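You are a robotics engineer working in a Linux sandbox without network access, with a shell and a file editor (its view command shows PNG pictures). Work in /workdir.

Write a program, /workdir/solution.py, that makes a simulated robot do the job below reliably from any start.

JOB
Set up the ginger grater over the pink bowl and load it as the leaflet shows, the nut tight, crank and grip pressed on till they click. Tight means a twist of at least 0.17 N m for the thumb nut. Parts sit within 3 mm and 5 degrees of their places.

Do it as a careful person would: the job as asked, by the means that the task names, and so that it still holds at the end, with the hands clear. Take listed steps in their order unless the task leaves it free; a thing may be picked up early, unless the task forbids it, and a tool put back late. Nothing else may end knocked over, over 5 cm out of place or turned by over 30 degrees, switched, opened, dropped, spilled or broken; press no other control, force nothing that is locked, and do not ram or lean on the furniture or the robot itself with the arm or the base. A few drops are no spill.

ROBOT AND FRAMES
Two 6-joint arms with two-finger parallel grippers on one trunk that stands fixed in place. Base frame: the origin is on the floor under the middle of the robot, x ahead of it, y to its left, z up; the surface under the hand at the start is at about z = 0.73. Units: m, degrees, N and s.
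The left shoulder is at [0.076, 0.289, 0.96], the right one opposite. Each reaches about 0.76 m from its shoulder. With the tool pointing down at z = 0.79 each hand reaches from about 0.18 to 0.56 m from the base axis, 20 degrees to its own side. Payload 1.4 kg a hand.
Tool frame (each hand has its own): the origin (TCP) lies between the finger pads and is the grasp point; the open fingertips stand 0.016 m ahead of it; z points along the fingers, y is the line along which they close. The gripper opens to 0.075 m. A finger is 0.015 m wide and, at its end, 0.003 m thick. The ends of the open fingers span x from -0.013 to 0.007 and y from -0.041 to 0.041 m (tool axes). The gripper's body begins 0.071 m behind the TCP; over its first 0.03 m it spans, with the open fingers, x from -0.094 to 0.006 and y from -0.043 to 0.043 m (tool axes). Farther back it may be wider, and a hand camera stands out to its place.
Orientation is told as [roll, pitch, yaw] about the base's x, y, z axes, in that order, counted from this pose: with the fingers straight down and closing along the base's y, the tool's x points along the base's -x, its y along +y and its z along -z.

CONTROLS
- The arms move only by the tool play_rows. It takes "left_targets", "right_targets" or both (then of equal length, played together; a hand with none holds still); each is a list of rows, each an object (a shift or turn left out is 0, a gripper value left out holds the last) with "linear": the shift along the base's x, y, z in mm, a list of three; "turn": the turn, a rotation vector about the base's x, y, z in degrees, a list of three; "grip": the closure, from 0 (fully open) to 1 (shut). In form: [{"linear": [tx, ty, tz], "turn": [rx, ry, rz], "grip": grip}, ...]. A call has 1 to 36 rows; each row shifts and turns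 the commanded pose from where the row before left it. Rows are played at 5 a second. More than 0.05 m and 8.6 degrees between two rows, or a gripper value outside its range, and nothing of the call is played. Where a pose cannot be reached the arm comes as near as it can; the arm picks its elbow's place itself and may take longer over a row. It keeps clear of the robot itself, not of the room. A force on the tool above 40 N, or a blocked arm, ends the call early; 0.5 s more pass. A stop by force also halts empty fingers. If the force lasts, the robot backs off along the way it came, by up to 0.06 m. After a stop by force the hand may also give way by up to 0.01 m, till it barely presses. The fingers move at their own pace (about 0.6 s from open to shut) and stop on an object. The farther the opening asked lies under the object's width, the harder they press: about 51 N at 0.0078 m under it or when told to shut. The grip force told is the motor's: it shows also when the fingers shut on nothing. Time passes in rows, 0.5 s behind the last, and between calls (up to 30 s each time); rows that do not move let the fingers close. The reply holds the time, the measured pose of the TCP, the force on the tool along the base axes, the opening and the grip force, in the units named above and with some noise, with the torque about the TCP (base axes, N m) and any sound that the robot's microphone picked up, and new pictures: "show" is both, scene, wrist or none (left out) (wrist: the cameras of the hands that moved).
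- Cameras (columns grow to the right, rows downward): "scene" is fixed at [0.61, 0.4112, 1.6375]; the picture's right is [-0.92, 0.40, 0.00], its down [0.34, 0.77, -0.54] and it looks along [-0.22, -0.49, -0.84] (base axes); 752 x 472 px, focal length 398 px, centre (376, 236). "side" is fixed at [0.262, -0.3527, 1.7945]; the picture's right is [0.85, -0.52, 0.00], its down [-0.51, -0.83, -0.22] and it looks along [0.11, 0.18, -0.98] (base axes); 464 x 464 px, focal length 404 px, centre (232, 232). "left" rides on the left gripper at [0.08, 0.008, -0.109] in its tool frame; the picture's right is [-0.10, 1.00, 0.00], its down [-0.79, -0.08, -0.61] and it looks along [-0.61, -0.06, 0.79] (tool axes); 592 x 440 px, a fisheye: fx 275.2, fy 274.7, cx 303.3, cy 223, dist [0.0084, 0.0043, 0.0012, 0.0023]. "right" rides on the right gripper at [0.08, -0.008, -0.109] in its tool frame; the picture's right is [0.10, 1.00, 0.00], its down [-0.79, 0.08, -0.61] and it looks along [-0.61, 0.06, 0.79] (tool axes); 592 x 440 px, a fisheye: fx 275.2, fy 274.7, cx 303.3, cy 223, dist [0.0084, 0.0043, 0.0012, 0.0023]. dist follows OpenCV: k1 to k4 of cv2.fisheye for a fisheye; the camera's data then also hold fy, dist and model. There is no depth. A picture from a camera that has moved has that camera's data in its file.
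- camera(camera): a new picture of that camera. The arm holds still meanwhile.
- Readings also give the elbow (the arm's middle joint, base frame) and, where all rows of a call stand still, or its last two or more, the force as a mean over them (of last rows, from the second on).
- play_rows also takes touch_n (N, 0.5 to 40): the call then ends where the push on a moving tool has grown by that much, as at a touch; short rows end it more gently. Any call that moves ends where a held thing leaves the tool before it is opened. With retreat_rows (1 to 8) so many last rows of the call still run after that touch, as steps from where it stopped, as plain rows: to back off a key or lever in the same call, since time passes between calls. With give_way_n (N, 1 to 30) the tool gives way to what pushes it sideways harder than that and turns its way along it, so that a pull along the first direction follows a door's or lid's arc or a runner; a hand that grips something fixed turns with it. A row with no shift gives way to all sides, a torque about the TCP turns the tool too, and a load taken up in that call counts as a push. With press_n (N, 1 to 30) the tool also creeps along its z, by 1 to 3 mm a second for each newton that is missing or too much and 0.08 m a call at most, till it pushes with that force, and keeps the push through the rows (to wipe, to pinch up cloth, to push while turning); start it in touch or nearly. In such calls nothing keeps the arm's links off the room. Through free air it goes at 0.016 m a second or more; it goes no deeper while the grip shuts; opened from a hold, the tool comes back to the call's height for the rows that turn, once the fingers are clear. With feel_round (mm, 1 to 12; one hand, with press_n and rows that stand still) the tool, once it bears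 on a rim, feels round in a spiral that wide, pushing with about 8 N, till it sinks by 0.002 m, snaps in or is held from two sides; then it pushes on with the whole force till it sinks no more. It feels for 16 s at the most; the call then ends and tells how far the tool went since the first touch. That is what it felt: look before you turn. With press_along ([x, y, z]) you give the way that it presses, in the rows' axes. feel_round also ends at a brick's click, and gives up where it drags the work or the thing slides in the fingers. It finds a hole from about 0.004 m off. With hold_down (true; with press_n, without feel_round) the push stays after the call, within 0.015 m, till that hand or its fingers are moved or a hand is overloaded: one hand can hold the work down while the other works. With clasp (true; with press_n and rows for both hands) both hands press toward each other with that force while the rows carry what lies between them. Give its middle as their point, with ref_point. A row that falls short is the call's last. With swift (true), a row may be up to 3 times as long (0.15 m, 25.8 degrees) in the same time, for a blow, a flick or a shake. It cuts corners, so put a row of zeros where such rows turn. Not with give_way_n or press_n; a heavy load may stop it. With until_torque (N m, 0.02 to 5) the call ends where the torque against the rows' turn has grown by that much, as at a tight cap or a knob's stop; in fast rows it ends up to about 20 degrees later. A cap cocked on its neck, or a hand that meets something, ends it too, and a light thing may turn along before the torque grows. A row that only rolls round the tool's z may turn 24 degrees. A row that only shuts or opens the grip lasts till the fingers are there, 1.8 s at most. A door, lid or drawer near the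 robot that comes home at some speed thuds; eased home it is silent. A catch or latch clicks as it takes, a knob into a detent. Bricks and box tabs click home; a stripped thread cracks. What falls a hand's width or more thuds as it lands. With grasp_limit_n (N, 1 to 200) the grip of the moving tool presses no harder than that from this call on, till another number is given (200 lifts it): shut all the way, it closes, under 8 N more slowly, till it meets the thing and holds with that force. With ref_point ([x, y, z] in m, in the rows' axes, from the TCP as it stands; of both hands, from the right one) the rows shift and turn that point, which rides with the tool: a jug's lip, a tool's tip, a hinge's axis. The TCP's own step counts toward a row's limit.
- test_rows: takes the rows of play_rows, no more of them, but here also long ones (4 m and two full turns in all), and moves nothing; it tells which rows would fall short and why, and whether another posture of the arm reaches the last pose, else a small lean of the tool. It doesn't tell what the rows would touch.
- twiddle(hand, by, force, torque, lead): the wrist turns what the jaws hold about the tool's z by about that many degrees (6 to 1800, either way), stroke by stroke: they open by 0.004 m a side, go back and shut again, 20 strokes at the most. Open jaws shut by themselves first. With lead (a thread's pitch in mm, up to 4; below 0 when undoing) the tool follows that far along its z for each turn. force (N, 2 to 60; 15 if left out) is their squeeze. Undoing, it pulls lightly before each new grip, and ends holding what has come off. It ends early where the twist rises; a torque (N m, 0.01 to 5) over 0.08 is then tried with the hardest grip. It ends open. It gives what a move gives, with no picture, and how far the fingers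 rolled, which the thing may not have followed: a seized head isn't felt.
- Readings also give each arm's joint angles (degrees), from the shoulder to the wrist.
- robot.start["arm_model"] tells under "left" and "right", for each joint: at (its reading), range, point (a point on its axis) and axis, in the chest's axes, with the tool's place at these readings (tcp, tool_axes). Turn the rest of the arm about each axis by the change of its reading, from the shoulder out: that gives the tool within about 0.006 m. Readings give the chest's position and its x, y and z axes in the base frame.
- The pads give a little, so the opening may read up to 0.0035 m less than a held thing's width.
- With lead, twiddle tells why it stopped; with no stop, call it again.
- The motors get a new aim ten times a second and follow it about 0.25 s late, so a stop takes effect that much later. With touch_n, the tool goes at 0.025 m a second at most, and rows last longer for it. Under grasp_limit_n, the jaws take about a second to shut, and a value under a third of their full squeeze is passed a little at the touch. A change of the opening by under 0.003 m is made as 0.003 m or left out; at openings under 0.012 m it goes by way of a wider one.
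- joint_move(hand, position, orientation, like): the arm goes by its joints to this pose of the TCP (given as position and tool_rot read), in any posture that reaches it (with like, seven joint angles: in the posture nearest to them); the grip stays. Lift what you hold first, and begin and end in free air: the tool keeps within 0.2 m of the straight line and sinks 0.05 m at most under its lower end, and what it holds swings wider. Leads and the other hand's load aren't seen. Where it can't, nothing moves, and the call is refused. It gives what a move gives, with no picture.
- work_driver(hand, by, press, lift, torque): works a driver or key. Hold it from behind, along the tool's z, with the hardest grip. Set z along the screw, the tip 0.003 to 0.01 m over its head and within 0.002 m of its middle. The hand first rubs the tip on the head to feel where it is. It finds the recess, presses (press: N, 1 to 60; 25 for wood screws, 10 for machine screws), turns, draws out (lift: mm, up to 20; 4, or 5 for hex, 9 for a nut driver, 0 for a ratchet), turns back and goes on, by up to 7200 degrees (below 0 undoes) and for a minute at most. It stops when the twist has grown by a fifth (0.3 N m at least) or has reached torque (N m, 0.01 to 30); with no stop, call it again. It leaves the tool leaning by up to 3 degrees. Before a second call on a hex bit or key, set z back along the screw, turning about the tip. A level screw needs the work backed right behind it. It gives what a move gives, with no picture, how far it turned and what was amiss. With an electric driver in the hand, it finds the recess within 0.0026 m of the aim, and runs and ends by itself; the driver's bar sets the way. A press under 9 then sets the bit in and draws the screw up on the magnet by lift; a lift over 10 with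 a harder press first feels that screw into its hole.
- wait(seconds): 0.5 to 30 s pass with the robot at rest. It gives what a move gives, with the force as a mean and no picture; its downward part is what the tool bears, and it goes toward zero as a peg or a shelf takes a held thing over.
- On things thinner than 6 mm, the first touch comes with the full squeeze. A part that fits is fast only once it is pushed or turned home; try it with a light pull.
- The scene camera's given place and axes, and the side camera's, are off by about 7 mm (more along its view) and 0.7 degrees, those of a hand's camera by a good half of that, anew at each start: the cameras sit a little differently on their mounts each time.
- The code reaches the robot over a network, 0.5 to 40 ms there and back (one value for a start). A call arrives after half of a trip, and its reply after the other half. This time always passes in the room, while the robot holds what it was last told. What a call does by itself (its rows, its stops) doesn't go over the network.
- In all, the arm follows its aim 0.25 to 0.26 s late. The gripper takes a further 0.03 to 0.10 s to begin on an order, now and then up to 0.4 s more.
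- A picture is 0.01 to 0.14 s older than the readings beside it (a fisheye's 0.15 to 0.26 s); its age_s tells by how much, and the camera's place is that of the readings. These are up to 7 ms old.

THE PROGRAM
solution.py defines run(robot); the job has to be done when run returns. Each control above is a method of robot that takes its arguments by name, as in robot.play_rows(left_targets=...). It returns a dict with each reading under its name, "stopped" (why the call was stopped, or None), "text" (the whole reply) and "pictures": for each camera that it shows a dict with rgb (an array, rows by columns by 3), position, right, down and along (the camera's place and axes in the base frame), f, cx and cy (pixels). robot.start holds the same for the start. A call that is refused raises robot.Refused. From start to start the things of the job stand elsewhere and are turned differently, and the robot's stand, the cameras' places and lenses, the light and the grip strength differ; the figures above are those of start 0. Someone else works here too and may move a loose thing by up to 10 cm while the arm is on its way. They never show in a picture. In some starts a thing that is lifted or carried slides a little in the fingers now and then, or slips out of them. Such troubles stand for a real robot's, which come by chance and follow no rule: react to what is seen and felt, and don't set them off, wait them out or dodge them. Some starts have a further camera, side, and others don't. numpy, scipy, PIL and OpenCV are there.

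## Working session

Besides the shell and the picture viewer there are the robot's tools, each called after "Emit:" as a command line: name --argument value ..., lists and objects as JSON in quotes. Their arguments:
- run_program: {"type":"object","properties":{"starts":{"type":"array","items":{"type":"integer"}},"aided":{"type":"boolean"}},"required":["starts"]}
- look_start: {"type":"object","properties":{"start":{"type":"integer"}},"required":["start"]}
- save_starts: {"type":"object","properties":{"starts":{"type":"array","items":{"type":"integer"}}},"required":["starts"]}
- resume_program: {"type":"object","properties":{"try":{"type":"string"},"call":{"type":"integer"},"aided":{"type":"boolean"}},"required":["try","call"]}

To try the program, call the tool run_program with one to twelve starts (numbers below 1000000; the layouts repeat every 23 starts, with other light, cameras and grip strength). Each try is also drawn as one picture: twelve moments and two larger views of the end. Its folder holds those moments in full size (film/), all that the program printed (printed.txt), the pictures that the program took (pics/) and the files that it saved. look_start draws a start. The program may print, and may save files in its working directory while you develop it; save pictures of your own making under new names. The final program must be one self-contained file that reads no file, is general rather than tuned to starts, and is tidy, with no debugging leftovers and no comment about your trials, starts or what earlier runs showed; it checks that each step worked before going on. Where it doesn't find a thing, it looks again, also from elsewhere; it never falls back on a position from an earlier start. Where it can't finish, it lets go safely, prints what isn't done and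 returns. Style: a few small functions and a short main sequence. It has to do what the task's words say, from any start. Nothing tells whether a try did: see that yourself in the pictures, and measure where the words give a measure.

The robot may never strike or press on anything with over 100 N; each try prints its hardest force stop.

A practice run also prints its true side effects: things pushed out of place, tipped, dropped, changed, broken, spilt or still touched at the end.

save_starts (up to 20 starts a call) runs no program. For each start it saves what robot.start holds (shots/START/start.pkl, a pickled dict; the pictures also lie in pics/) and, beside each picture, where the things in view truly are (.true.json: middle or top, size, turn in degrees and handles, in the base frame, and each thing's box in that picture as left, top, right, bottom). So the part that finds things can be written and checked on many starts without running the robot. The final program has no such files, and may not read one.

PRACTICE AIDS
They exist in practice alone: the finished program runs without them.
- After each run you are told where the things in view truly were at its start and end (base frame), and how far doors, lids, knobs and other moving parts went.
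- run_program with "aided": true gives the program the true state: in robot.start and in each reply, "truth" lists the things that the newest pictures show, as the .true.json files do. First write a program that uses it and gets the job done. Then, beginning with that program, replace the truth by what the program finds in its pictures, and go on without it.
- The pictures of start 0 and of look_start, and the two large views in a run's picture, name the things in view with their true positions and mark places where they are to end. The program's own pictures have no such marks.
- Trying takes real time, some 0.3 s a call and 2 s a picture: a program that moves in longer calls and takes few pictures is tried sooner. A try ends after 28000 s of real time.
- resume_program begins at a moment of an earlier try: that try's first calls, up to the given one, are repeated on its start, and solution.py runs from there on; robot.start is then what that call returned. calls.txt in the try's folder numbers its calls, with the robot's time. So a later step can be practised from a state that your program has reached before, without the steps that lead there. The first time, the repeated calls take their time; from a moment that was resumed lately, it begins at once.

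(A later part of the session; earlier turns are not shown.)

```bash
cd /workdir; ls runs | tail -30; for d in runs/057*; do echo == $d; grep -h SETBACK $d/log.txt | cut -c1-120; done; cat src/30_parts*
```

```text
055_start102
055_start103
055_start104
055_start105
055_start106
055_start107
055_start108
055_start109
055_start110
055_start111
056_start200
056_start201
056_start202
056_start203
056_start204
056_start205
056_start206
056_start207
057_start112
057_start113
057_start114
057_start115
057_start116
057_start117
057_start118
057_start119
057_start120
057_start121
057_start122
057_start124
== runs/057_start112
  69  SETBACK not found: crank
 354   SETBACK the column slipped out of the fingers
 401    SETBACK the column lies the other way round
1060  SETBACK the right hand met something
1209   SETBACK the hopper slipped out of the fingers
== runs/057_start113
 727    SETBACK the right arm was held up
 837   SETBACK the crank is not seen in its place
== runs/057_start114
 952   SETBACK the crank does not go in
1115   SETBACK the grip is not seen in its place
1335    SETBACK the second_ginger is not where it was
== runs/057_start115
  56   SETBACK the right hand met something
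 216    SETBACK the column is not where it was
 960  SETBACK the right hand met something
== runs/057_start116
 414   SETBACK a move was stopped: stopped in row 14 (left hand): the arm was blocked; the commanded pose is now the mea
 434    SETBACK the housing is not where it was
 455   SETBACK the housing slipped out of the fingers
1052   SETBACK the hopper is not where it was
1094   SETBACK the hopper is not where it was
== runs/057_start117
== runs/057_start118
  56   SETBACK the base is not where it was
 137  SETBACK a move was stopped: stopped in row 4 (right hand): the arm was blocked; the commanded pose is now the meas
 944  SETBACK the right hand met something
== runs/057_start119
 645    SETBACK the grip is not where it was
== runs/057_start120
== runs/057_start121
 800   SETBACK the grip is not seen in its place
 806    SETBACK the left hand holds on to something
 806    SETBACK the left hand holds on to something
 806    SETBACK the left hand holds on to something
 806    SETBACK the left hand holds on to something
 806    SETBACK the left hand holds on to something
 806    SETBACK the left hand holds on to something
 806    SETBACK the left hand holds on to something
 806    SETBACK the left hand holds on to something
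 806    SETBACK the left hand holds on to something
 806    SETBACK the left hand holds on to something
 806    SETBACK the left hand holds on to something
 806    SETBACK the left hand holds on to something
 806    SETBACK the left hand holds on to something
 806    SETBACK the left hand holds on to something
 821    SETBACK the left hand holds on to something
 821    SETBACK the left hand holds on to something
 821    SETBACK the left hand holds on to something
 821    SETBACK the left hand holds on to something
 821    SETBACK the left hand holds on to something
 821    SETBACK the left hand holds on to something
 821    SETBACK the left hand holds on to something
 821    SETBACK the left hand holds on to something
 821    SETBACK the left hand holds on to something
 821    SETBACK the left hand holds on to something
 821    SETBACK the left hand holds on to something
 821    SETBACK the left hand holds on to something
 821    SETBACK the left hand holds on to something
 821    SETBACK the left hand holds on to something
 836    SETBACK the left hand holds on to something
 836    SETBACK the left hand holds on to something
 836    SETBACK the left hand holds on to something
 836    SETBACK the left hand holds on to something
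 836    SETBACK the left hand holds on to something
 836    SETBACK the left hand holds on to something
 836    SETBACK the left hand holds on to something
 836    SETBACK the left hand holds on to something
 836    SETBACK the left hand holds on to something
 836    SETBACK the left hand holds on to something
 836    SETBACK the left hand holds on to something
 836    SETBACK the left hand holds on to something
 836    SETBACK the left hand holds on to something
 836    SETBACK the left hand holds on to something
 850   SETBACK not found: grip
 854    SETBACK the left hand holds on to something
 854    SETBACK the left hand holds on to something
 854    SETBACK the left hand holds on to something
 854    SETBACK the left hand holds on to something
 854    SETBACK the left hand holds on to something
 854    SETBACK the left hand holds on to something
 854    SETBACK the left hand holds on to something
 854    SETBACK the left hand holds on to something
 854    SETBACK the left hand holds on to something
 854    SETBACK the left hand holds on to something
 854    SETBACK the left hand holds on to something
 854    SETBACK the left hand holds on to something
 854    SETBACK the left hand holds on to something
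 854    SETBACK the left hand holds on to something
 868    SETBACK the left hand holds on to something
 868    SETBACK the left hand holds on to something
 868    SETBACK the left hand holds on to something
 868    SETBACK the left hand holds on to something
 868    SETBACK the left hand holds on to something
 868    SETBACK the left hand holds on to something
 868    SETBACK the left hand holds on to something
 868    SETBACK the left hand holds on to something
 868    SETBACK the left hand holds on to something
 868    SETBACK the left hand holds on to something
 868    SETBACK the left hand holds on to something
 868    SETBACK the left hand holds on to something
 868    SETBACK the left hand holds on to something
 868    SETBACK the left hand holds on to something
 885    SETBACK the left hand holds on to something
 885    SETBACK the left hand holds on to something
 885    SETBACK the left hand holds on to something
 885    SETBACK the left hand holds on to something
 885    SETBACK the left hand holds on to something
 885    SETBACK the left hand holds on to something
 885    SETBACK the left hand holds on to something
 885    SETBACK the left hand holds on to something
 885    SETBACK the left hand holds on to something
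 885    SETBACK the left hand holds on to something
 885    SETBACK the left hand holds on to something
 885    SETBACK the left hand holds on to something
 885    SETBACK the left hand holds on to something
 885    SETBACK the left hand holds on to something
 899   SETBACK not found: grip
 903    SETBACK the left hand holds on to something
 903    SETBACK the left hand holds on to something
 903    SETBACK the left hand holds on to something
 903    SETBACK the left hand holds on to something
 903    SETBACK the left hand holds on to something
 903    SETBACK the left hand holds on to something
 903    SETBACK the left hand holds on to something
 903    SETBACK the left hand holds on to something
 903    SETBACK the left hand holds on to something
 903    SETBACK the left hand holds on to something
 903    SETBACK the left hand holds on to something
 903    SETBACK the left hand holds on to something
 903    SETBACK the left hand holds on to something
 903    SETBACK the left hand holds on to something
 918    SETBACK the left hand holds on to something
 918    SETBACK the left hand holds on to something
 918    SETBACK the left hand holds on to something
 918    SETBACK the left hand holds on to something
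 918    SETBACK the left hand holds on to something
 918    SETBACK the left hand holds on to something
 918    SETBACK the left hand holds on to something
 918    SETBACK the left hand holds on to something
 918    SETBACK the left hand holds on to something
 918    SETBACK the left hand holds on to something
 918    SETBACK the left hand holds on to something
 918    SETBACK the left hand holds on to something
 918    SETBACK the left hand holds on to something
 918    SETBACK the left hand holds on to something
 932    SETBACK the left hand holds on to something
 932    SETBACK the left hand holds on to something
 932    SETBACK the left hand holds on to something
 932    SETBACK the left hand holds on to something
 932    SETBACK the left hand holds on to something
 932    SETBACK the left hand holds on to something
 932    SETBACK the left hand holds on to something
 932    SETBACK the left hand holds on to something
 932    SETBACK the left hand holds on to something
 932    SETBACK the left hand holds on to something
 932    SETBACK the left hand holds on to something
 932    SETBACK the left hand holds on to something
 932    SETBACK the left hand holds on to something
 932    SETBACK the left hand holds on to something
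 944   SETBACK not found: grip
 948    SETBACK the left hand holds on to something
 948    SETBACK the left hand holds on to something
 948    SETBACK the left hand holds on to something
 948    SETBACK the left hand holds on to something
 948    SETBACK the left hand holds on to something
 948    SETBACK the left hand holds on to something
 948    SETBACK the left hand holds on to something
 948    SETBACK the left hand holds on to something
 948    SETBACK the left hand holds on to something
 948    SETBACK the left hand holds on to something
 948    SETBACK the left hand holds on to something
 948    SETBACK the left hand holds on to something
 948    SETBACK the left hand holds on to something
 948    SETBACK the left hand holds on to something
 963    SETBACK the left hand holds on to something
 963    SETBACK the left hand holds on to something
 963    SETBACK the left hand holds on to something
 963    SETBACK the left hand holds on to something
 963    SETBACK the left hand holds on to something
 963    SETBACK the left hand holds on to something
 963    SETBACK the left hand holds on to something
 963    SETBACK the left hand holds on to something
 963    SETBACK the left hand holds on to something
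 963    SETBACK the left hand holds on to something
 963    SETBACK the left hand holds on to something
 963    SETBACK the left hand holds on to something
 963    SETBACK the left hand holds on to something
 963    SETBACK the left hand holds on to something
 978    SETBACK the left hand holds on to something
 978    SETBACK the left hand holds on to something
 978    SETBACK the left hand holds on to something
 978    SETBACK the left hand holds on to something
 978    SETBACK the left hand holds on to something
 978    SETBACK the left hand holds on to something
 978    SETBACK the left hand holds on to something
 978    SETBACK the left hand holds on to something
 978    SETBACK the left hand holds on to something
 978    SETBACK the left hand holds on to something
 978    SETBACK the left hand holds on to something
 978    SETBACK the left hand holds on to something
 978    SETBACK the left hand holds on to something
 978    SETBACK the left hand holds on to something
 992   SETBACK not found: grip
 996    SETBACK the left hand holds on to something
 996    SETBACK the left hand holds on to something
 996    SETBACK the left hand holds on to something
 996    SETBACK the left hand holds on to something
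 996    SETBACK the left hand holds on to something
 996    SETBACK the left hand holds on to something
 996    SETBACK the left hand holds on to something
 996    SETBACK the left hand holds on to something
 996    SETBACK the left hand holds on to something
 996    SETBACK the left hand holds on to something
 996    SETBACK the left hand holds on to something
 996    SETBACK the left hand holds on to something
 996    SETBACK the left hand holds on to something
 996    SETBACK the left hand holds on to something
1009    SETBACK the left hand holds on to something
1009    SETBACK the left hand holds on to something
1009    SETBACK the left hand holds on to something
1009    SETBACK the left hand holds on to something
1009    SETBACK the left hand holds on to something
1009    SETBACK the left hand holds on to something
1009    SETBACK the left hand holds on to something
1009    SETBACK the left hand holds on to something
1009    SETBACK the left hand holds on to something
1009    SETBACK the left hand holds on to something
1009    SETBACK the left hand holds on to something
1009    SETBACK the left hand holds on to something
1009    SETBACK the left hand holds on to something
1009    SETBACK the left hand holds on to something
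1025    SETBACK the left hand holds on to something
1025    SETBACK the left hand holds on to something
1025    SETBACK the left hand holds on to something
1025    SETBACK the left hand holds on to something
1025    SETBACK the left hand holds on to something
1025    SETBACK the left hand holds on to something
1025    SETBACK the left hand holds on to something
1025    SETBACK the left hand holds on to something
1025    SETBACK the left hand holds on to something
1025    SETBACK the left hand holds on to something
1025    SETBACK the left hand holds on to something
1025    SETBACK the left hand holds on to something
1025    SETBACK the left hand holds on to something
1025    SETBACK the left hand holds on to something
1037   SETBACK not found: grip
1040    SETBACK the left hand holds on to something
1040    SETBACK the left hand holds on to something
1040    SETBACK the left hand holds on to something
1040    SETBACK the left hand holds on to something
1040    SETBACK the left hand holds on to something
1040    SETBACK the left hand holds on to something
1040    SETBACK the left hand holds on to something
1040    SETBACK the left hand holds on to something
1040    SETBACK the left hand holds on to something
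1040    SETBACK the left hand holds on to something
1040    SETBACK the left hand holds on to something
1040    SETBACK the left hand holds on to something
1040    SETBACK the left hand holds on to something
1040    SETBACK the left hand holds on to something
1056    SETBACK the left hand holds on to something
1056    SETBACK the left hand holds on to something
1056    SETBACK the left hand holds on to something
1056    SETBACK the left hand holds on to something
1056    SETBACK the left hand holds on to something
1056    SETBACK the left hand holds on to something
1056    SETBACK the left hand holds on to something
1056    SETBACK the left hand holds on to something
1056    SETBACK the left hand holds on to something
1056    SETBACK the left hand holds on to something
1056    SETBACK the left hand holds on to something
1056    SETBACK the left hand holds on to something
1056    SETBACK the left hand holds on to something
1056    SETBACK the left hand holds on to something
1073    SETBACK the left hand holds on to something
1073    SETBACK the left hand holds on to something
1073    SETBACK the left hand holds on to something
1073    SETBACK the left hand holds on to something
1073    SETBACK the left hand holds on to something
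1073    SETBACK the left hand holds on to something
1073    SETBACK the left hand holds on to something
1073    SETBACK the left hand holds on to something
1073    SETBACK the left hand holds on to something
1073    SETBACK the left hand holds on to something
1073    SETBACK the left hand holds on to something
1073    SETBACK the left hand holds on to something
1073    SETBACK the left hand holds on to something
1073    SETBACK the left hand holds on to something
1086   SETBACK not found: grip
1090    SETBACK the left hand holds on to something
1090    SETBACK the left hand holds on to something
1090    SETBACK the left hand holds on to something
1090    SETBACK the left hand holds on to something
1090    SETBACK the left hand holds on to something
1090    SETBACK the left hand holds on to something
1090    SETBACK the left hand holds on to something
1090    SETBACK the left hand holds on to something
1090    SETBACK the left hand holds on to something
1090    SETBACK the left hand holds on to something
1090    SETBACK the left hand holds on to something
1090    SETBACK the left hand holds on to something
1090    SETBACK the left hand holds on to something
1090    SETBACK the left hand holds on to something
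1106    SETBACK the left hand holds on to something
1106    SETBACK the left hand holds on to something
1106    SETBACK the left hand holds on to something
1106    SETBACK the left hand holds on to something
1106    SETBACK the left hand holds on to something
1106    SETBACK the left hand holds on to something
1106    SETBACK the left hand holds on to something
1106    SETBACK the left hand holds on to something
1106    SETBACK the left hand holds on to something
1106    SETBACK the left hand holds on to something
1106    SETBACK the left hand holds on to something
1106    SETBACK the left hand holds on to something
1106    SETBACK the left hand holds on to something
1106    SETBACK the left hand holds on to something
1121    SETBACK the left hand holds on to something
1121    SETBACK the left hand holds on to something
1121    SETBACK the left hand holds on to something
1121    SETBACK the left hand holds on to something
1121    SETBACK the left hand holds on to something
1121    SETBACK the left hand holds on to something
1121    SETBACK the left hand holds on to something
1121    SETBACK the left hand holds on to something
1121    SETBACK the left hand holds on to something
1121    SETBACK the left hand holds on to something
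1121    SETBACK the left hand holds on to something
1121    SETBACK the left hand holds on to something
1121    SETBACK the left hand holds on to something
1121    SETBACK the left hand holds on to something
1136   SETBACK not found: grip
== runs/057_start122
1073    SETBACK the second_ginger is not where it was
== runs/057_start124
 121   SETBACK the base is not where it was
1365   SETBACK the pusher slipped out of the fingers
# ---------------------------------------------------------------- the parts

def both(half, middle=0.0):
    return middle - half, middle + half


def square(half, z, x=0.0, y=0.0):
    return both(half, x), both(half, y), z


def base_shape():
    posts = [lathe([(15.65, 2.9), (31, 2.9)], shift(60, -52.1)), lathe([(15.65, 4), (26.7, 4), (28.2, 2.5)], shift(60, 30), (1,))]
    corners = [[[94.2 * x, 64.1 * y, 9.8, -y * math.sin(a), x * math.cos(a), 0, 5.8, 0, side, 4]]
               for x, y, side in itertools.product((1, -1), repeat=3) for a in np.radians([15, 30, 45, 60, 75])]
    return Shape([box(both(100), both(69.9), (4, 15.65), 5.8), *posts], [], [ring(shift(-39, 0, 16.4), 34.8, 2.3), *corners], RED, (0, 19))


def bowl_shape():
    wall = [(0, 28), (10, 42), (22, 52), (38, 59), (60, 62)]
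    shape = Shape([lathe(wall)], [lathe([(max(h, 3), r - 3) for h, r in wall] + [(99, 59)])], tint=PINK)
    flank = ring(shift(z=48), 25, 50) * (0.4, 0.4, 1, 1, 1, 1, 1, 1, 1, 2)
    shape.lines = np.vstack([ring(shift(z=60), 63.5), flank[flank[:, 8] == 1]])
    shape.half[:2] = 63.5
    return shape


def finger_shape():
    tip, middle, root = ((-5.6, 7.7), (-0.7, 1.75), 12.5), ((-26.7, 8.1), (0.2, 6.3), -14.5), ((-48.6, 8.5), (1.1, 16.7), -40)
    shape = Shape([wedge(middle, tip), wedge(root, middle), wedge(((-66, 9), (1.5, 23), -60), root)], tint=DARK)
    shape.lines = shape.lines[shape.lines[:, 2] > -39.9]
    return shape


def pinch(point, yaw=0.0, bite=8.0, lean=0.0, tilts=range(-180, 180, 10)):
    """Tool poses that close on a point along one line, with the fingertips so far past the point."""
    return [shift(*point) @ turn("z", yaw) @ turn("x", lean) @ turn("z", flip) @ turn("y", 180 + tilt) @ shift(z=bite - 16)
            for flip in (0, 180) for tilt in tilts]


def half_turn(axis, *point):
    return shift(*point) @ turn(axis, 180) @ inv(shift(*point))


def stances(shape, folds):
    """The ways in which a shape may come to lie when it falls over."""
    points = shape.middle + shape.half * np.random.default_rng(0).uniform(-1, 1, (4000, 3))
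    centre, planes = points[shape.gap(points) < 0].mean(0), ConvexHull(shape.corners).equations
    for down in [(0, 0, -1), (1, 0, 0), (0, 1, 0), (-1, 0, 0), (0, -1, 0), (0, 0, 1)][:{1: 6, 2: 3}.get(folds, 2)]:
        for _ in range(9):
            *down, offset = planes[np.argmin(planes[:, :3] @ down / (planes[:, :3] @ centre + planes[:, 3]))]
        roll = math.degrees(math.atan2(down[1], down[0])) * (folds < 4)
        yield shift(z=-offset) @ turn("y", math.degrees(math.acos(-round(down[2], 6)))) @ turn("z", -roll)


def stance_near(rests, pose):
    """Which of the rests a pose is nearest to, and that rest turned as the pose is."""
    way = np.argmax(rests[:, 2, :3] @ pose[2, :3])
    return way, turn("z", yaw_of(pose @ inv(rests[way]))) @ rests[way]


class Kind:
    """What is known of a part beforehand. It looks the same so many folds round its z, and goes into place down its z.
    Its twin is the half turn after which it looks nearly the same."""

    def __init__(self, shape, pinches=(), folds=1, rests=(EYE,), squeeze=200, twin=None, weight=0.3):
        self.shape, self.rests, self.squeeze, self.twin, self.weight = shape, np.array(rests), squeeze, twin, weight
        self.folds = turn("z", np.arange(folds) * 360 / folds)
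        self.falls = np.array([*rests, *(s for s in stances(shape, folds) if abs(s[2, 2] - rests[0][2, 2]) > 0.3)])
        self.grasps = np.array([grasp for _, grasps in pinches for grasp in grasps])
        self.widths = np.array([width for width, grasps in pinches for _ in grasps])
        points = np.vstack([shape.corners, shape.lines[:, :3]])
        self.skin = points[np.unique((points / 14).round(), axis=0, return_index=True)[1]]


ROUND = 24
FINGER = finger_shape()
PALM = Shape([box((-94, 6), both(43), (-85, -62)), lathe([(-200, 30), (-85, 30)], shift(-44))])
BASE = Kind(base_shape(), twin=half_turn("z"))
BOWL = Kind(bowl_shape(), [(4, pinch((59.5, 0, 52), 90, lean=8))], ROUND, squeeze=25, weight=1.2)
COLUMN = Kind(Shape([slab(both(18), both(53), (0, 6), 8), box(both(16), both(15, 11), (3.4, 52), 2.6),
                     box(*square(10.1, (52, 67.9), y=11)), wedge(square(10.1, 67.9, y=11), square(8, 70, y=11))],
                    [lathe([(0, 4.6), (6, 4.6)], shift(y=41)), lathe([(0, 3.6), (6, 3.6)], shift(y=-41))],
                    tint=RED, tinted=(-1, 52.5)),
              [(30, pinch((0, 11, 40))), (32, pinch((0, 11, 40), 90))], twin=half_turn("z", 0, 11), weight=2)
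NUT = Kind(Shape([lathe([(0, 8), (6.4, 8)]), lathe([(6.4, 12.1), (19, 12.1)])], [lathe([(0, 2.9), (19, 2.9)])], tint=TAN, matt=False),
           [(24.2, pinch((0, 0, 13), bite=7)), (24.2, pinch((0, 0, 13), bite=4, tilts=[*range(30, 90, 5), *range(275, 335, 5)])),
            (24.2, pinch((0, 0, 9.5), bite=3, tilts=range(90, 271, 5)))], ROUND)
NUT.falls = np.array([*NUT.falls, half_turn("x", 0, 0, 9.5)])
BARREL = shift(z=52.3) @ turn("y", 90)
HOUSING = Kind(Shape([lathe([(-39.3, 30), (39.3, 30)], BARREL), box((-37, 34.06), both(20.9), (67.3, 97)),
                      box((-14.5, 25.6), both(17.5), (0, 21))],
                     [lathe([(-39.3, 25.76), (34, 25.76)], BARREL), lathe([(34, 8.5), (39.3, 8.5)], BARREL),
                      box((-33.9, 31), both(17.8), (83.6, 97)), box(both(28.8, -1.5), both(14.6), (52.3, 83.6)),
                      wedge(square(12, 0, 5.5), square(10.4, 2, 5.5)), box(*square(10.4, (2, 18), 5.5))], tint=RED),
               [(41.8, pinch((0, 0, 88))), (60, pinch((0, 0, 52.3))), (40.1, pinch((5.5, 0, 10), 90, bite=0)),
                *((3.1, pinch((x, 0, 93), 90, bite=4)) for x in (32.5, -35.5))],
               twin=half_turn("z"), weight=1.6)
DRUM = Kind(Shape([lathe([(36.5, 28.5), (58.5, 28.5)]), lathe([(-33.4, 25.3), (36.5, 25.3)]),
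                   lathe([(-44.6, 7.5), (-33.4, 7.5)]), box(*square(5.05, (-58.5, -44.6)))],
                  [lathe([(-31, 22.9), (58.5, 22.9)], creases=(1,))], [ring(shift(z=-31), 25.3)], DARK, (36, 59)),
            [(57, pinch((0, 0, 49), yaw)) for yaw in range(0, 90, 15)]
            + [(50.6, pinch((0, 0, -26), yaw, 1.5, tilts=[*range(115, 150, 5), *range(215, 250, 5)])) for yaw in (-5, 0, 5)],
            4, [shift(z=28.5) @ turn("y", -90), shift(z=26.8) @ turn("y", -87.4)], weight=1.3)
DRUM.shape.patches.append(circle(shift(z=-33), 25.3, 24))
CRANK = Kind(Shape([box(*square(12, (0, 18))), box((12, 56), both(8), (0, 14)),
                    lathe([(0, 8), (14, 8)], shift(56)), lathe([(14, 4), (29.7, 4)], shift(56))],
                   [wedge(square(6.8, 0), square(5.3, 1.5)), box(*square(5.3, (1.5, 13)))], tint=DARK, tinted=(-1, 18.5)),
             [*((14, pinch((x, 0, 7), bite=4, lean=90)) for x in (32, 37, 42)), (18, pinch((0, 0, 9), bite=4, lean=90)),
              *((8, pinch((56, 0, 24), yaw, bite=3)) for yaw in range(0, 180, 10))],
             rests=[shift(z=13) @ turn("y", 5.2) @ turn("x", side) for side in (90, -90)], twin=half_turn("x", 0, 0, 7))
GRIP = Kind(Shape([lathe([(0, 11.9), (16.4, 11.9)], creases=(0,)), lathe([(16.4, 11.9), (26.8, 12.7), (33, 9.1)], creases=(1, 2))],
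                  [lathe([(0, 5.8), (1.5, 4.2)]), lathe([(1.5, 4.2), (15, 4.2)], creases=())], tint=TAN),
            [(25, pinch((0, 0, 13), bite=7, tilts=range(-180, 180, 5)))], ROUND, [shift(z=11.9) @ turn("y", 88.5)], twin=half_turn("x", 0, 0, 16.5))
HOPPER = Kind(Shape([box(both(32), both(17.55), (0, 56))], [box(both(28.9), both(14.45), (0, 56))], tint=GLASS, matt=False),
              [(35.1, pinch((0, 0, 44))), (64, pinch((0, 0, 44), 90))], 2, squeeze=20)
GINGER = Kind(Shape([lathe([(0, 11.4), (36, 11.4)])], tint=TAN),
              [(22.8, pinch((0, 0, 33), bite=4, tilts=range(-60, 61, 5)) @ shift(-2.5)), (22.8, pinch((0, 0, 27), bite=5))], ROUND, squeeze=6)
PUSHER = Kind(Shape([box(both(28), both(13.6), (2, 45)), wedge((both(26), both(11.6), 0), (both(28), both(13.6), 2)),
                     wedge((both(28), both(13.6), 45), (both(26), both(11.6), 47)),
                     lathe([(47, 8), (56.5, 12.9), (66.8, 12.9), (69, 10)], creases=(1, 2))], tint=TAN),
              [(27.2, pinch((0, 0, 39), bite=7)), (56, pinch((0, 0, 39), 90, bite=7))], 2, weight=0.7)
POSTS = np.array([(60, 30, 25), (60, -52.1, 25)])
POST_HOLDS = [Kind(BASE.shape, [(width, pinch(post, yaw, 5, tilts=range(-40, 41, 10))) for yaw in range(0, 180, 15)])
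              for post, width in zip(POSTS, (8, 5.8))]
HUB_PRESS = Kind(CRANK.shape, [(0, pinch((0, 0, 28), yaw, 0, lean, (-15, 0, 15))) for yaw in range(0, 180, 15) for lean in (-30, -15, 0, 15, 30)])
GRIP_CLAMP = Kind(Shape([lathe([(0, 12.5), (26, 12.5)])]), [(47, pinch((0, 0, z), bite=6, lean=90)) for z in (5, 8)])
TOWER = Shape([box((-103, 100), both(70), (0, 76)), box((-10, 150), both(35), (0, 210))])
CRADLED = shift(9, 0, 34) @ turn("y", -90)
CRADLE = Kind(Shape([box(both(45), both(34), (0, 24))], tint=TAN), folds=2)
```

```bash
cd /workdir; ./B 057_start116 'a move was' 12; ./L 057_start116 414 458 | cut -c1-130 | head -40; grep -n "^41[2-4]\b" runs/057_start116/calls.txt | cut -c1-250
```

```text
 397 see l pusher 0.88 35 d [-1.6 -1.1 -1.8 -0.3 0.2 0.3] sd 5.47
 397 see l pusher 0.88 35 d [-0.2 0.5 -0.3 -0. 0.2 0.1] sd 2.05
 397 see l pusher 0.88 35 d [-0.2 0.4 -0.3 -0. 0.1 0.] sd 1.94
 397 see l housing 0.75 282 d [1.4 0.6 -2. 0. -0.2 -0.2] sd 2.47
 397 > pick left housing [-5.1 0. 58.4 0. 140. 0.] 60.00
 398 > travel left [-5. 61.7 50.3 53.1 -36.4 59.1]
 401 see l housing 0.68 164 d [-2. 16.5 1.9 2.7 0.5 0.5] sd 5.49
 403 see l housing 0.80 243 d [6. -11.9 -1. -1.9 -0.3 -8.4] sd 1.52
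 405 see l housing 0.19 53 d [-1.6 -6.8 -2.3 -1. 0. 0.3] sd 2.41
 413 see l housing 0.91 312 d [6.5 -5.4 -4.9 -1.6 -0.2 -0.6] sd 4.58
 413 > travel left [-35.2 15. 113. 29.8 -31. 46.8]
 414 !! play_rows stopped in row 14 (left hand): the arm was blocked; the commanded pose is now the measured one st
 414 SETBACK a move was stopped: stopped in row 14 (left hand): the arm was blocked; the commanded pose is now the 
 0 STEP finding the parts
 414 !! play_rows stopped in row 14 (left hand): the arm was blocked; the commanded pose is now the measured one stopped in row 14
 414 SETBACK a move was stopped: stopped in row 14 (left hand): the arm was blocked; the commanded pose is now the measured one
 414 > put_aside left ..
 414 > set_down left [569.4 185.2 730. 0. 0. -34.]
 416 see l housing 0.90 311 d [0.1 -0.1 -0.1 -0. 0.1 -0.] sd 0.41
 424 slid 8.88 of 16 F 7.49
 424 > let_go left _
 427 > fetch housing _
 427 > inspect housing
 430 > scan _
 430 see l housing 0.86 245 d [-7.6 -0.9 -0.1 0. 3.4 1.2] sd 13.01
 430 > find housing
 430 > pick left housing [-2.7 0. 59.8 0. 160. 0.] 60.00
 434 see l housing 0.11 37 d [-4.2 6.5 -1.8 0.7 0.7 0.6] sd 4.79
 434 SETBACK the housing is not where it was
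 434 > fetch housing _
 434 > inspect housing
 437 > scan _
 437 see l base 0.83 114 d [9.9 8. -1.1 1.1 -1.5 1.3] sd 8.32
 437 see l housing 0.91 201 d [0.5 -0.2 1.2 -0.1 0.3 0.] sd 30.26
 437 > scan _
 437 see l base 0.94 112 d [0. 0.4 0. -0. -0.1 0.] sd 1.09
 437 see l drum 0.00 0 d [0. -0. 0. 0. 0. 0.] sd 1.55
 437 see l pusher 0.00 0 d [0. -0. 0. 0. 0. 0.] sd 1.34
 437 see l hopper 0.73 70 d [2.1 -0. -1.1 0.1 -0.1 0.2] sd 1.42
 437 see l crank 0.00 0 d [0. 0. 0. 0. 0. 0.] sd 1.06
 437 see l grip 0.00 0 d [0. 0. 0. 0. 0. 0.] sd 2.96
 437 see l ginger 0.50 3 d [-0.2 -0.3 0.1 -0. -0. 0.] sd 0.97
 437 see l second_ginger 0.75 9 d [-0.4 0.2 0.1 -0.1 -0. 0.] sd 0.87
 437 see l housing 0.91 201 d [0.1 -0. 0.4 -0.1 0.1 -0.] sd 0.72
 437 > find housing
 437 > inspect housing
 440 > scan _
 440 see l base 0.97 119 d [-2.2 -7.4 0.6 -1. 0.2 0.2] sd 3.94
 440 see l drum 0.78 54 d [0.3 -0.9 -0.2 0.3 0. 0.] sd 1.59
 440 see l pusher 0.00 0 d [0. -0. 0. 0. 0. 0.] sd 1.60
 440 see l hopper 0.85 42 d [-0.3 -0.2 0.4 0.1 -0.1 0.2] sd 1.38
 440 see l crank 0.00 0 d [0. 0. 0. 0. 0. 0.] sd 1.12
 440 see l grip 0.00 0 d [-0. 0. 0. 0. 0. 0.] sd 2.97
412:412 608.0 s play_rows
413:413 608.0 s camera
414:414 612.5 s play_rows
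```

```bash
cd /workdir; ./B 057_start118 'a move was' 10; echo; ./B 057_start113 'held up' 10; cat dev/hooks.py | head -80; cat dev/m.py
```

```text
 113 see r bowl 0.84 58 d [-3.1 -0.5 -0.5 -0.1 -0.1 0.6] sd 5.49
 113 plan [441.2 -154.8] -136.40 (0 556 -58 -81) (1 436 -58 -119) ()
 113 > drag _ 0 .. ..
 114 > travel right [38.1 28.2 124.5 20.4 -29.3 -97.3]
 116 see r base 0.91 380 d [1.2 -0.5 0.6 0.2 -0.5 0.1] sd 4.16
 118 see r base 0.97 389 d [1.4 1.3 -0.6 -0. -0.1 -0.2] sd 1.27
 120 see r base 0.98 374 d [-0. 0.7 0.1 -0. 0.2 0.] sd 1.04
 134 !! play_rows stopped in row 4 (right hand): the arm was blocked; the commanded pose is now the measured one st
 134 hauled [162.3 89.5 1.5] of [177.2 105.4 0.] align 1.00 w 7.70 F [-0. 0. -0.]
 134 > let_go right
 137 SETBACK a move was stopped: stopped in row 4 (right hand): the arm was blocked; the commanded pose is now the 

 712 see r crank 0.87 95 d [0. -0.1 -0. 0.2 -0. -0.1] sd 1.14
 712 see r grip 0.68 5 d [0.4 0.2 0.1 -0.1 -0. 0.1] sd 1.95
 712 > pick right crank [-6. 10.4 9. 87.8 23.5 23.5] 18
 713 > travel right [-14.8 73.7 37. 66.1 23.7 104.]
 716 see r crank 0.91 92 d [-0.7 -1.2 0.6 -0.4 0.6 -0.3] sd 5.12
 718 see r crank 0.92 104 d [2. 0.7 -1. -0.1 0.5 -0.2] sd 1.22
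 720 see r crank 0.90 127 d [0.5 0.3 -0.6 0.1 0. 0.2] sd 0.97
 725 see r crank 0.91 140 d [0.4 -0. -0.6 0.9 -0.7 -0.1] sd 2.31
 725 > set_down right [556. -272.2 743. 79.5 -53.8 -60.8]
 725 > travel right [17. 59.1 68.6 54.5 -25.1 -91.5]
 727 SETBACK the right arm was held up

# ================= dev hooks
import pickle as _pk, time as _tm, base64 as _b64, zlib as _zl, traceback as _tb
np.set_printoptions(precision=1,suppress=True,linewidth=200)
class _D: hauling=0; was=set(); last=-99; moves=[]; n=0; k=0; depth=0; rec=[]; truth={}; f=None; world=None; snaps={}; t0=_tm.process_time()
def _s(a):
    if isinstance(a,Thing): return a.name
    if isinstance(a,Arm): return a.side
    if isinstance(a,(float,np.floating)): return f'{a:.2f}'
    if isinstance(a,np.ndarray): return str(to_step(a) if a.shape==(4,4) else a if a.size<9 and a.dtype!=complex else '..').replace('  ',' ').replace('  ',' ')
    if isinstance(a,(list,tuple)): return '('+' '.join(map(_s,a))+')' if len(a)<7 else '..'
    return str(a) if isinstance(a,(str,int,bool,np.bool_,np.integer,type(None),Exception)) else '_'
def log(*a):
    _D.f.write(f'{_D.n:4d} '+' '*_D.depth+' '.join(map(_s,a))+'\n'); _D.f.flush()
class _Spy:
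    def __init__(s,r): s.r=r; s.start=r.start; s.Refused=r.Refused; s.keep(r.start)
    def keep(s,r):
        for t in r.get('truth') or []:
            old=[np.subtract(t['centre'],u['centre'])*1000 for u in _D.truth.get(t['name'],[])]
            held=[_NAMES[a.held.name] for a in _D.world.arms if a.held] if _D.world else []
            held+=['grater base']*_D.hauling
            if old and 'ginger' not in t['name'] and t['name'] not in held and t['name'] not in _D.was and norm(min(old,key=norm))>2.3: log('MOVED',t['name'],min(old,key=norm))
            (_D.was.add if t['name'] in held else _D.was.discard)(t['name'])
        for t in r.get('truth') or []: _D.truth[t['name']]=[u for u in r['truth'] if u['name']==t['name']]
        _D.now=r.get('truth') or []
    def __getattr__(s,k):
        def f(**kw):
            _D.n+=1; r=getattr(s.r,k)(**kw); s.keep(r); _D.k+=k=='camera'
            x=[l for l in r['text'].split('\n') if l and not l.startswith(('stops so','left_','right_','chest','t:','left joints','right joints'))]
            if k not in('camera','test_rows') and (x or r['stopped']) and (_D.n>_D.last+12 or 'reach' not in r['text']): _D.last=_D.n; log('!!',k,str(r['stopped']),' | '.join(x).replace('hand out of reach, approached as far as the arm can','').replace('(1 is at the shoulder)',''))
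            return r
        return f
_o={}
def _trace(name,result=False):
    g=globals().get(name)
    if g is None: return
    _o[name]=g
    def f(*a,**k):
        log('>',name,*a); _D.depth+=1
        try:
            r=g(*a,**k)
            if result: log('=',r)
            return r
        except Setback as e:
            if not hasattr(e,'told'): e.told=1; log('SETBACK',e)
            raise
        finally: _D.depth-=1
    globals()[name]=f
_NAMES=dict(base='grater base',bowl='catch bowl',column='grater column',housing='drum housing',drum='grating drum',hopper='feed hopper',ginger='ginger chunk',second_ginger='ginger chunk',pusher='pusher',nut='thumb nut',crank='grater crank',grip='crank grip',cradle='drum cradle',leaflet='leaflet')
def _shape_name(s,w): return 'FINGER' if s is FINGER else 'PALM' if s is PALM else next(t.name for t in w.things if t.shape is s)
_vi=View.__init__
def _vinit(s,*a): _vi(s,*a); s.k=_D.k
View.__init__=_vinit
_drive=drive
def drive(aims,*a,**k):
    b={x:(x.aim,x.read) for x in aims}; _drive(aims,*a,**k)
    for x in aims: _D.moves.append((_D.n,x.side,*b[x],x.aim,x.read,x.world.reply['t']))
_observe=observe
def observe(view,thing,*a,**k):
    w=thing.world; g=inv(view.camera.pose)@thing.pose; sl=thing.slopes_from(view.camera); S=sl@w.doubt@sl.T
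    bl=[(_shape_name(s,w),p) for s,p in blockers_for(view.camera.pose,[thing],w.arms)]
    r=_observe(view,thing,*a,**k); d=to_step(inv(g)@r.pose); cam=getattr(view.camera.parent,'side','scene')
    if not a: _D.rec.append(dict(n=_D.n,k=view.k,cam=cam,name=thing.name,guess=g,pose=r.pose,score=r.score,support=r.support,doubt=S,blockers=bl))
    e=[thing.middle-np.array(t['centre'])*1000 for t in _D.now if t['name']==_NAMES.get(thing.name)]
    log('grp' if a else 'see',cam[0],thing,r.score,int(r.support),'d',d,'sd',np.sqrt(abs(np.diag(S)))[:3].max(),*(['err',min(e,key=norm)] if e else []))
    return r
def true_pose(thing,t):
    mid=shift(*np.array(t['centre'])*1000); n=thing.name; R=thing.rests[0].copy(); z=R[2,3]; R[:3,3]=0
    P=mid@turn('z',t['yaw']+dict(drum=180,grip=180).get(n,0))@R@shift(*-thing.shape.middle); P[2,3]=TABLE+z
    return P
def from_truth(w):
    for th in w.things:
        ts=_D.truth.get(_NAMES[th.name]); i=int(th.name=='second_ginger')
        if ts and len(ts)>i and not th.known: th.put(w,true_pose(th,ts[i]),spread(2,2,.3,.5,.5,3)); th.known=2.; th.lead=1.
def snap(w,tag):
    ix={id(f):i for i,f in enumerate(w.frames)}
    st=[{k:(ix.get(id(v),-1) if k=='parent' else v) for k,v in f.__dict__.items() if k=='parent' or isinstance(v,(np.ndarray,np.floating,float,bool,int,np.bool_))} for f in w.frames]
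    _D.snaps[tag]=(_D.n,_pk.dumps((st,w.doubt,{k:v for k,v in w.__dict__.items() if isinstance(v,np.ndarray) and k!='doubt'}))); log('SNAP',tag,'cpu',_tm.process_time()-_D.t0,'t',w.reply['t'])
def restore(w,blob):
    st,w.doubt,more=_pk.loads(_zl.decompress(_b64.b64decode(blob))); w.__dict__.update(more)

_pd=plan_drags
def plan_drags(w,b):
    r=_pd(w,b); log('plan',w.base.pose[:2,3],yaw_of(w.base.pose),*[(p,round(s[-1].real),round(s[-1].imag),round(np.angle(h[-1],deg=True))) for p,s,h in r[0]],r[1]); return r
_attempt,_steps=attempt,steps
_STOP=None
def attempt(w,name,step,arg):
    log('STEP',name); ok=_attempt(w,name,step,arg)
    if step is survey: log(*[f'{t.name[:4]} {t.known:.1f}/{t.lead:.2f}' for t in w.loose])
    if not ok: snap(w,'x')
    if ok: snap(w,str([s[0] for s in _steps(w)].index(name)))
    return ok and name!=_STOP
def steps(w):
    _D.world=w
    if _RESUME: restore(w,_RESUME[1])
    return _steps(w)[_RESUME[2]+1 if _RESUME else 0:]
run=harness(run)
```

```bash
cd /workdir; cat dev/show.py | head -40; cd dev; N=4 python3 show.py 057_start116 401 403 405 413 
```

```text
"""show.py run [n or n:name or a-b ...]"""
from load import *
K=dict(base=BASE,bowl=BOWL,drum=DRUM,cradle=CRADLE,housing=HOUSING,column=COLUMN,pusher=PUSHER,crank=CRANK,ginger=GINGER,second_ginger=GINGER,nut=NUT,grip=GRIP,hopper=HOPPER)
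if 'LEAFLET' in globals(): K['leaflet']=LEAFLET
SH=dict({k:v.shape for k,v in K.items()},FINGER=FINGER,PALM=PALM)
@functools.cache
def last(d):
    R=pickle.load(open(d+'/rec.pkl','rb')); return R[3] if len(R)>3 else R[0][-1]['k']
def picture(d,n,cam):
    fs=sorted((f[:-4] for f in glob.glob(d+'/pics/*.png') if '/000_' not in f),key=lambda f:int(f.split('/')[-1].split('_')[0]))
    f=fs[n-1+len(fs)-last(d)] if n else f'{d}/pics/000_{cam}'; p=json.load(open(f+'.json')); p['rgb']=cv2.imread(f+'.png')[...,::-1].copy(); return p
if __name__=='__main__':
    d=glob.glob('/workdir/runs/'+sys.argv[1])[0]; rec=pickle.load(open(d+'/rec.pkl','rb'))[0]; ims=[]; N=int(os.environ.get('N',330)); pad=int(os.environ.get('PAD',14))
    for a in sys.argv[2:]:
        rng,_,name=a.partition(':'); lo,_,hi=rng.partition('-')
        for r in rec:
            if int(lo)<=r['n']<=int(hi or lo) and r['name'].startswith(name):
                v=View(picture(d,r['k'],r['cam']),None)
                ims.append(overlay(v,[([(SH[r['name']],EYE)],r[os.environ.get('WHICH','pose')])],n=N,pad=pad,blockers=[(SH[s],p) for s,p in r['blockers'] if s in SH],text=f"{r['n']} {r['name']} {r['score']:.2f}"))
    sheet(ims,min(len(ims),1330//N))
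```

View /workdir/v/a.png

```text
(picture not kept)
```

```bash
cd /workdir/dev; N=330 PAD=60 python3 show.py 057_start116 397:housing 401 403 405 413 434
```

```text
(no output)
```

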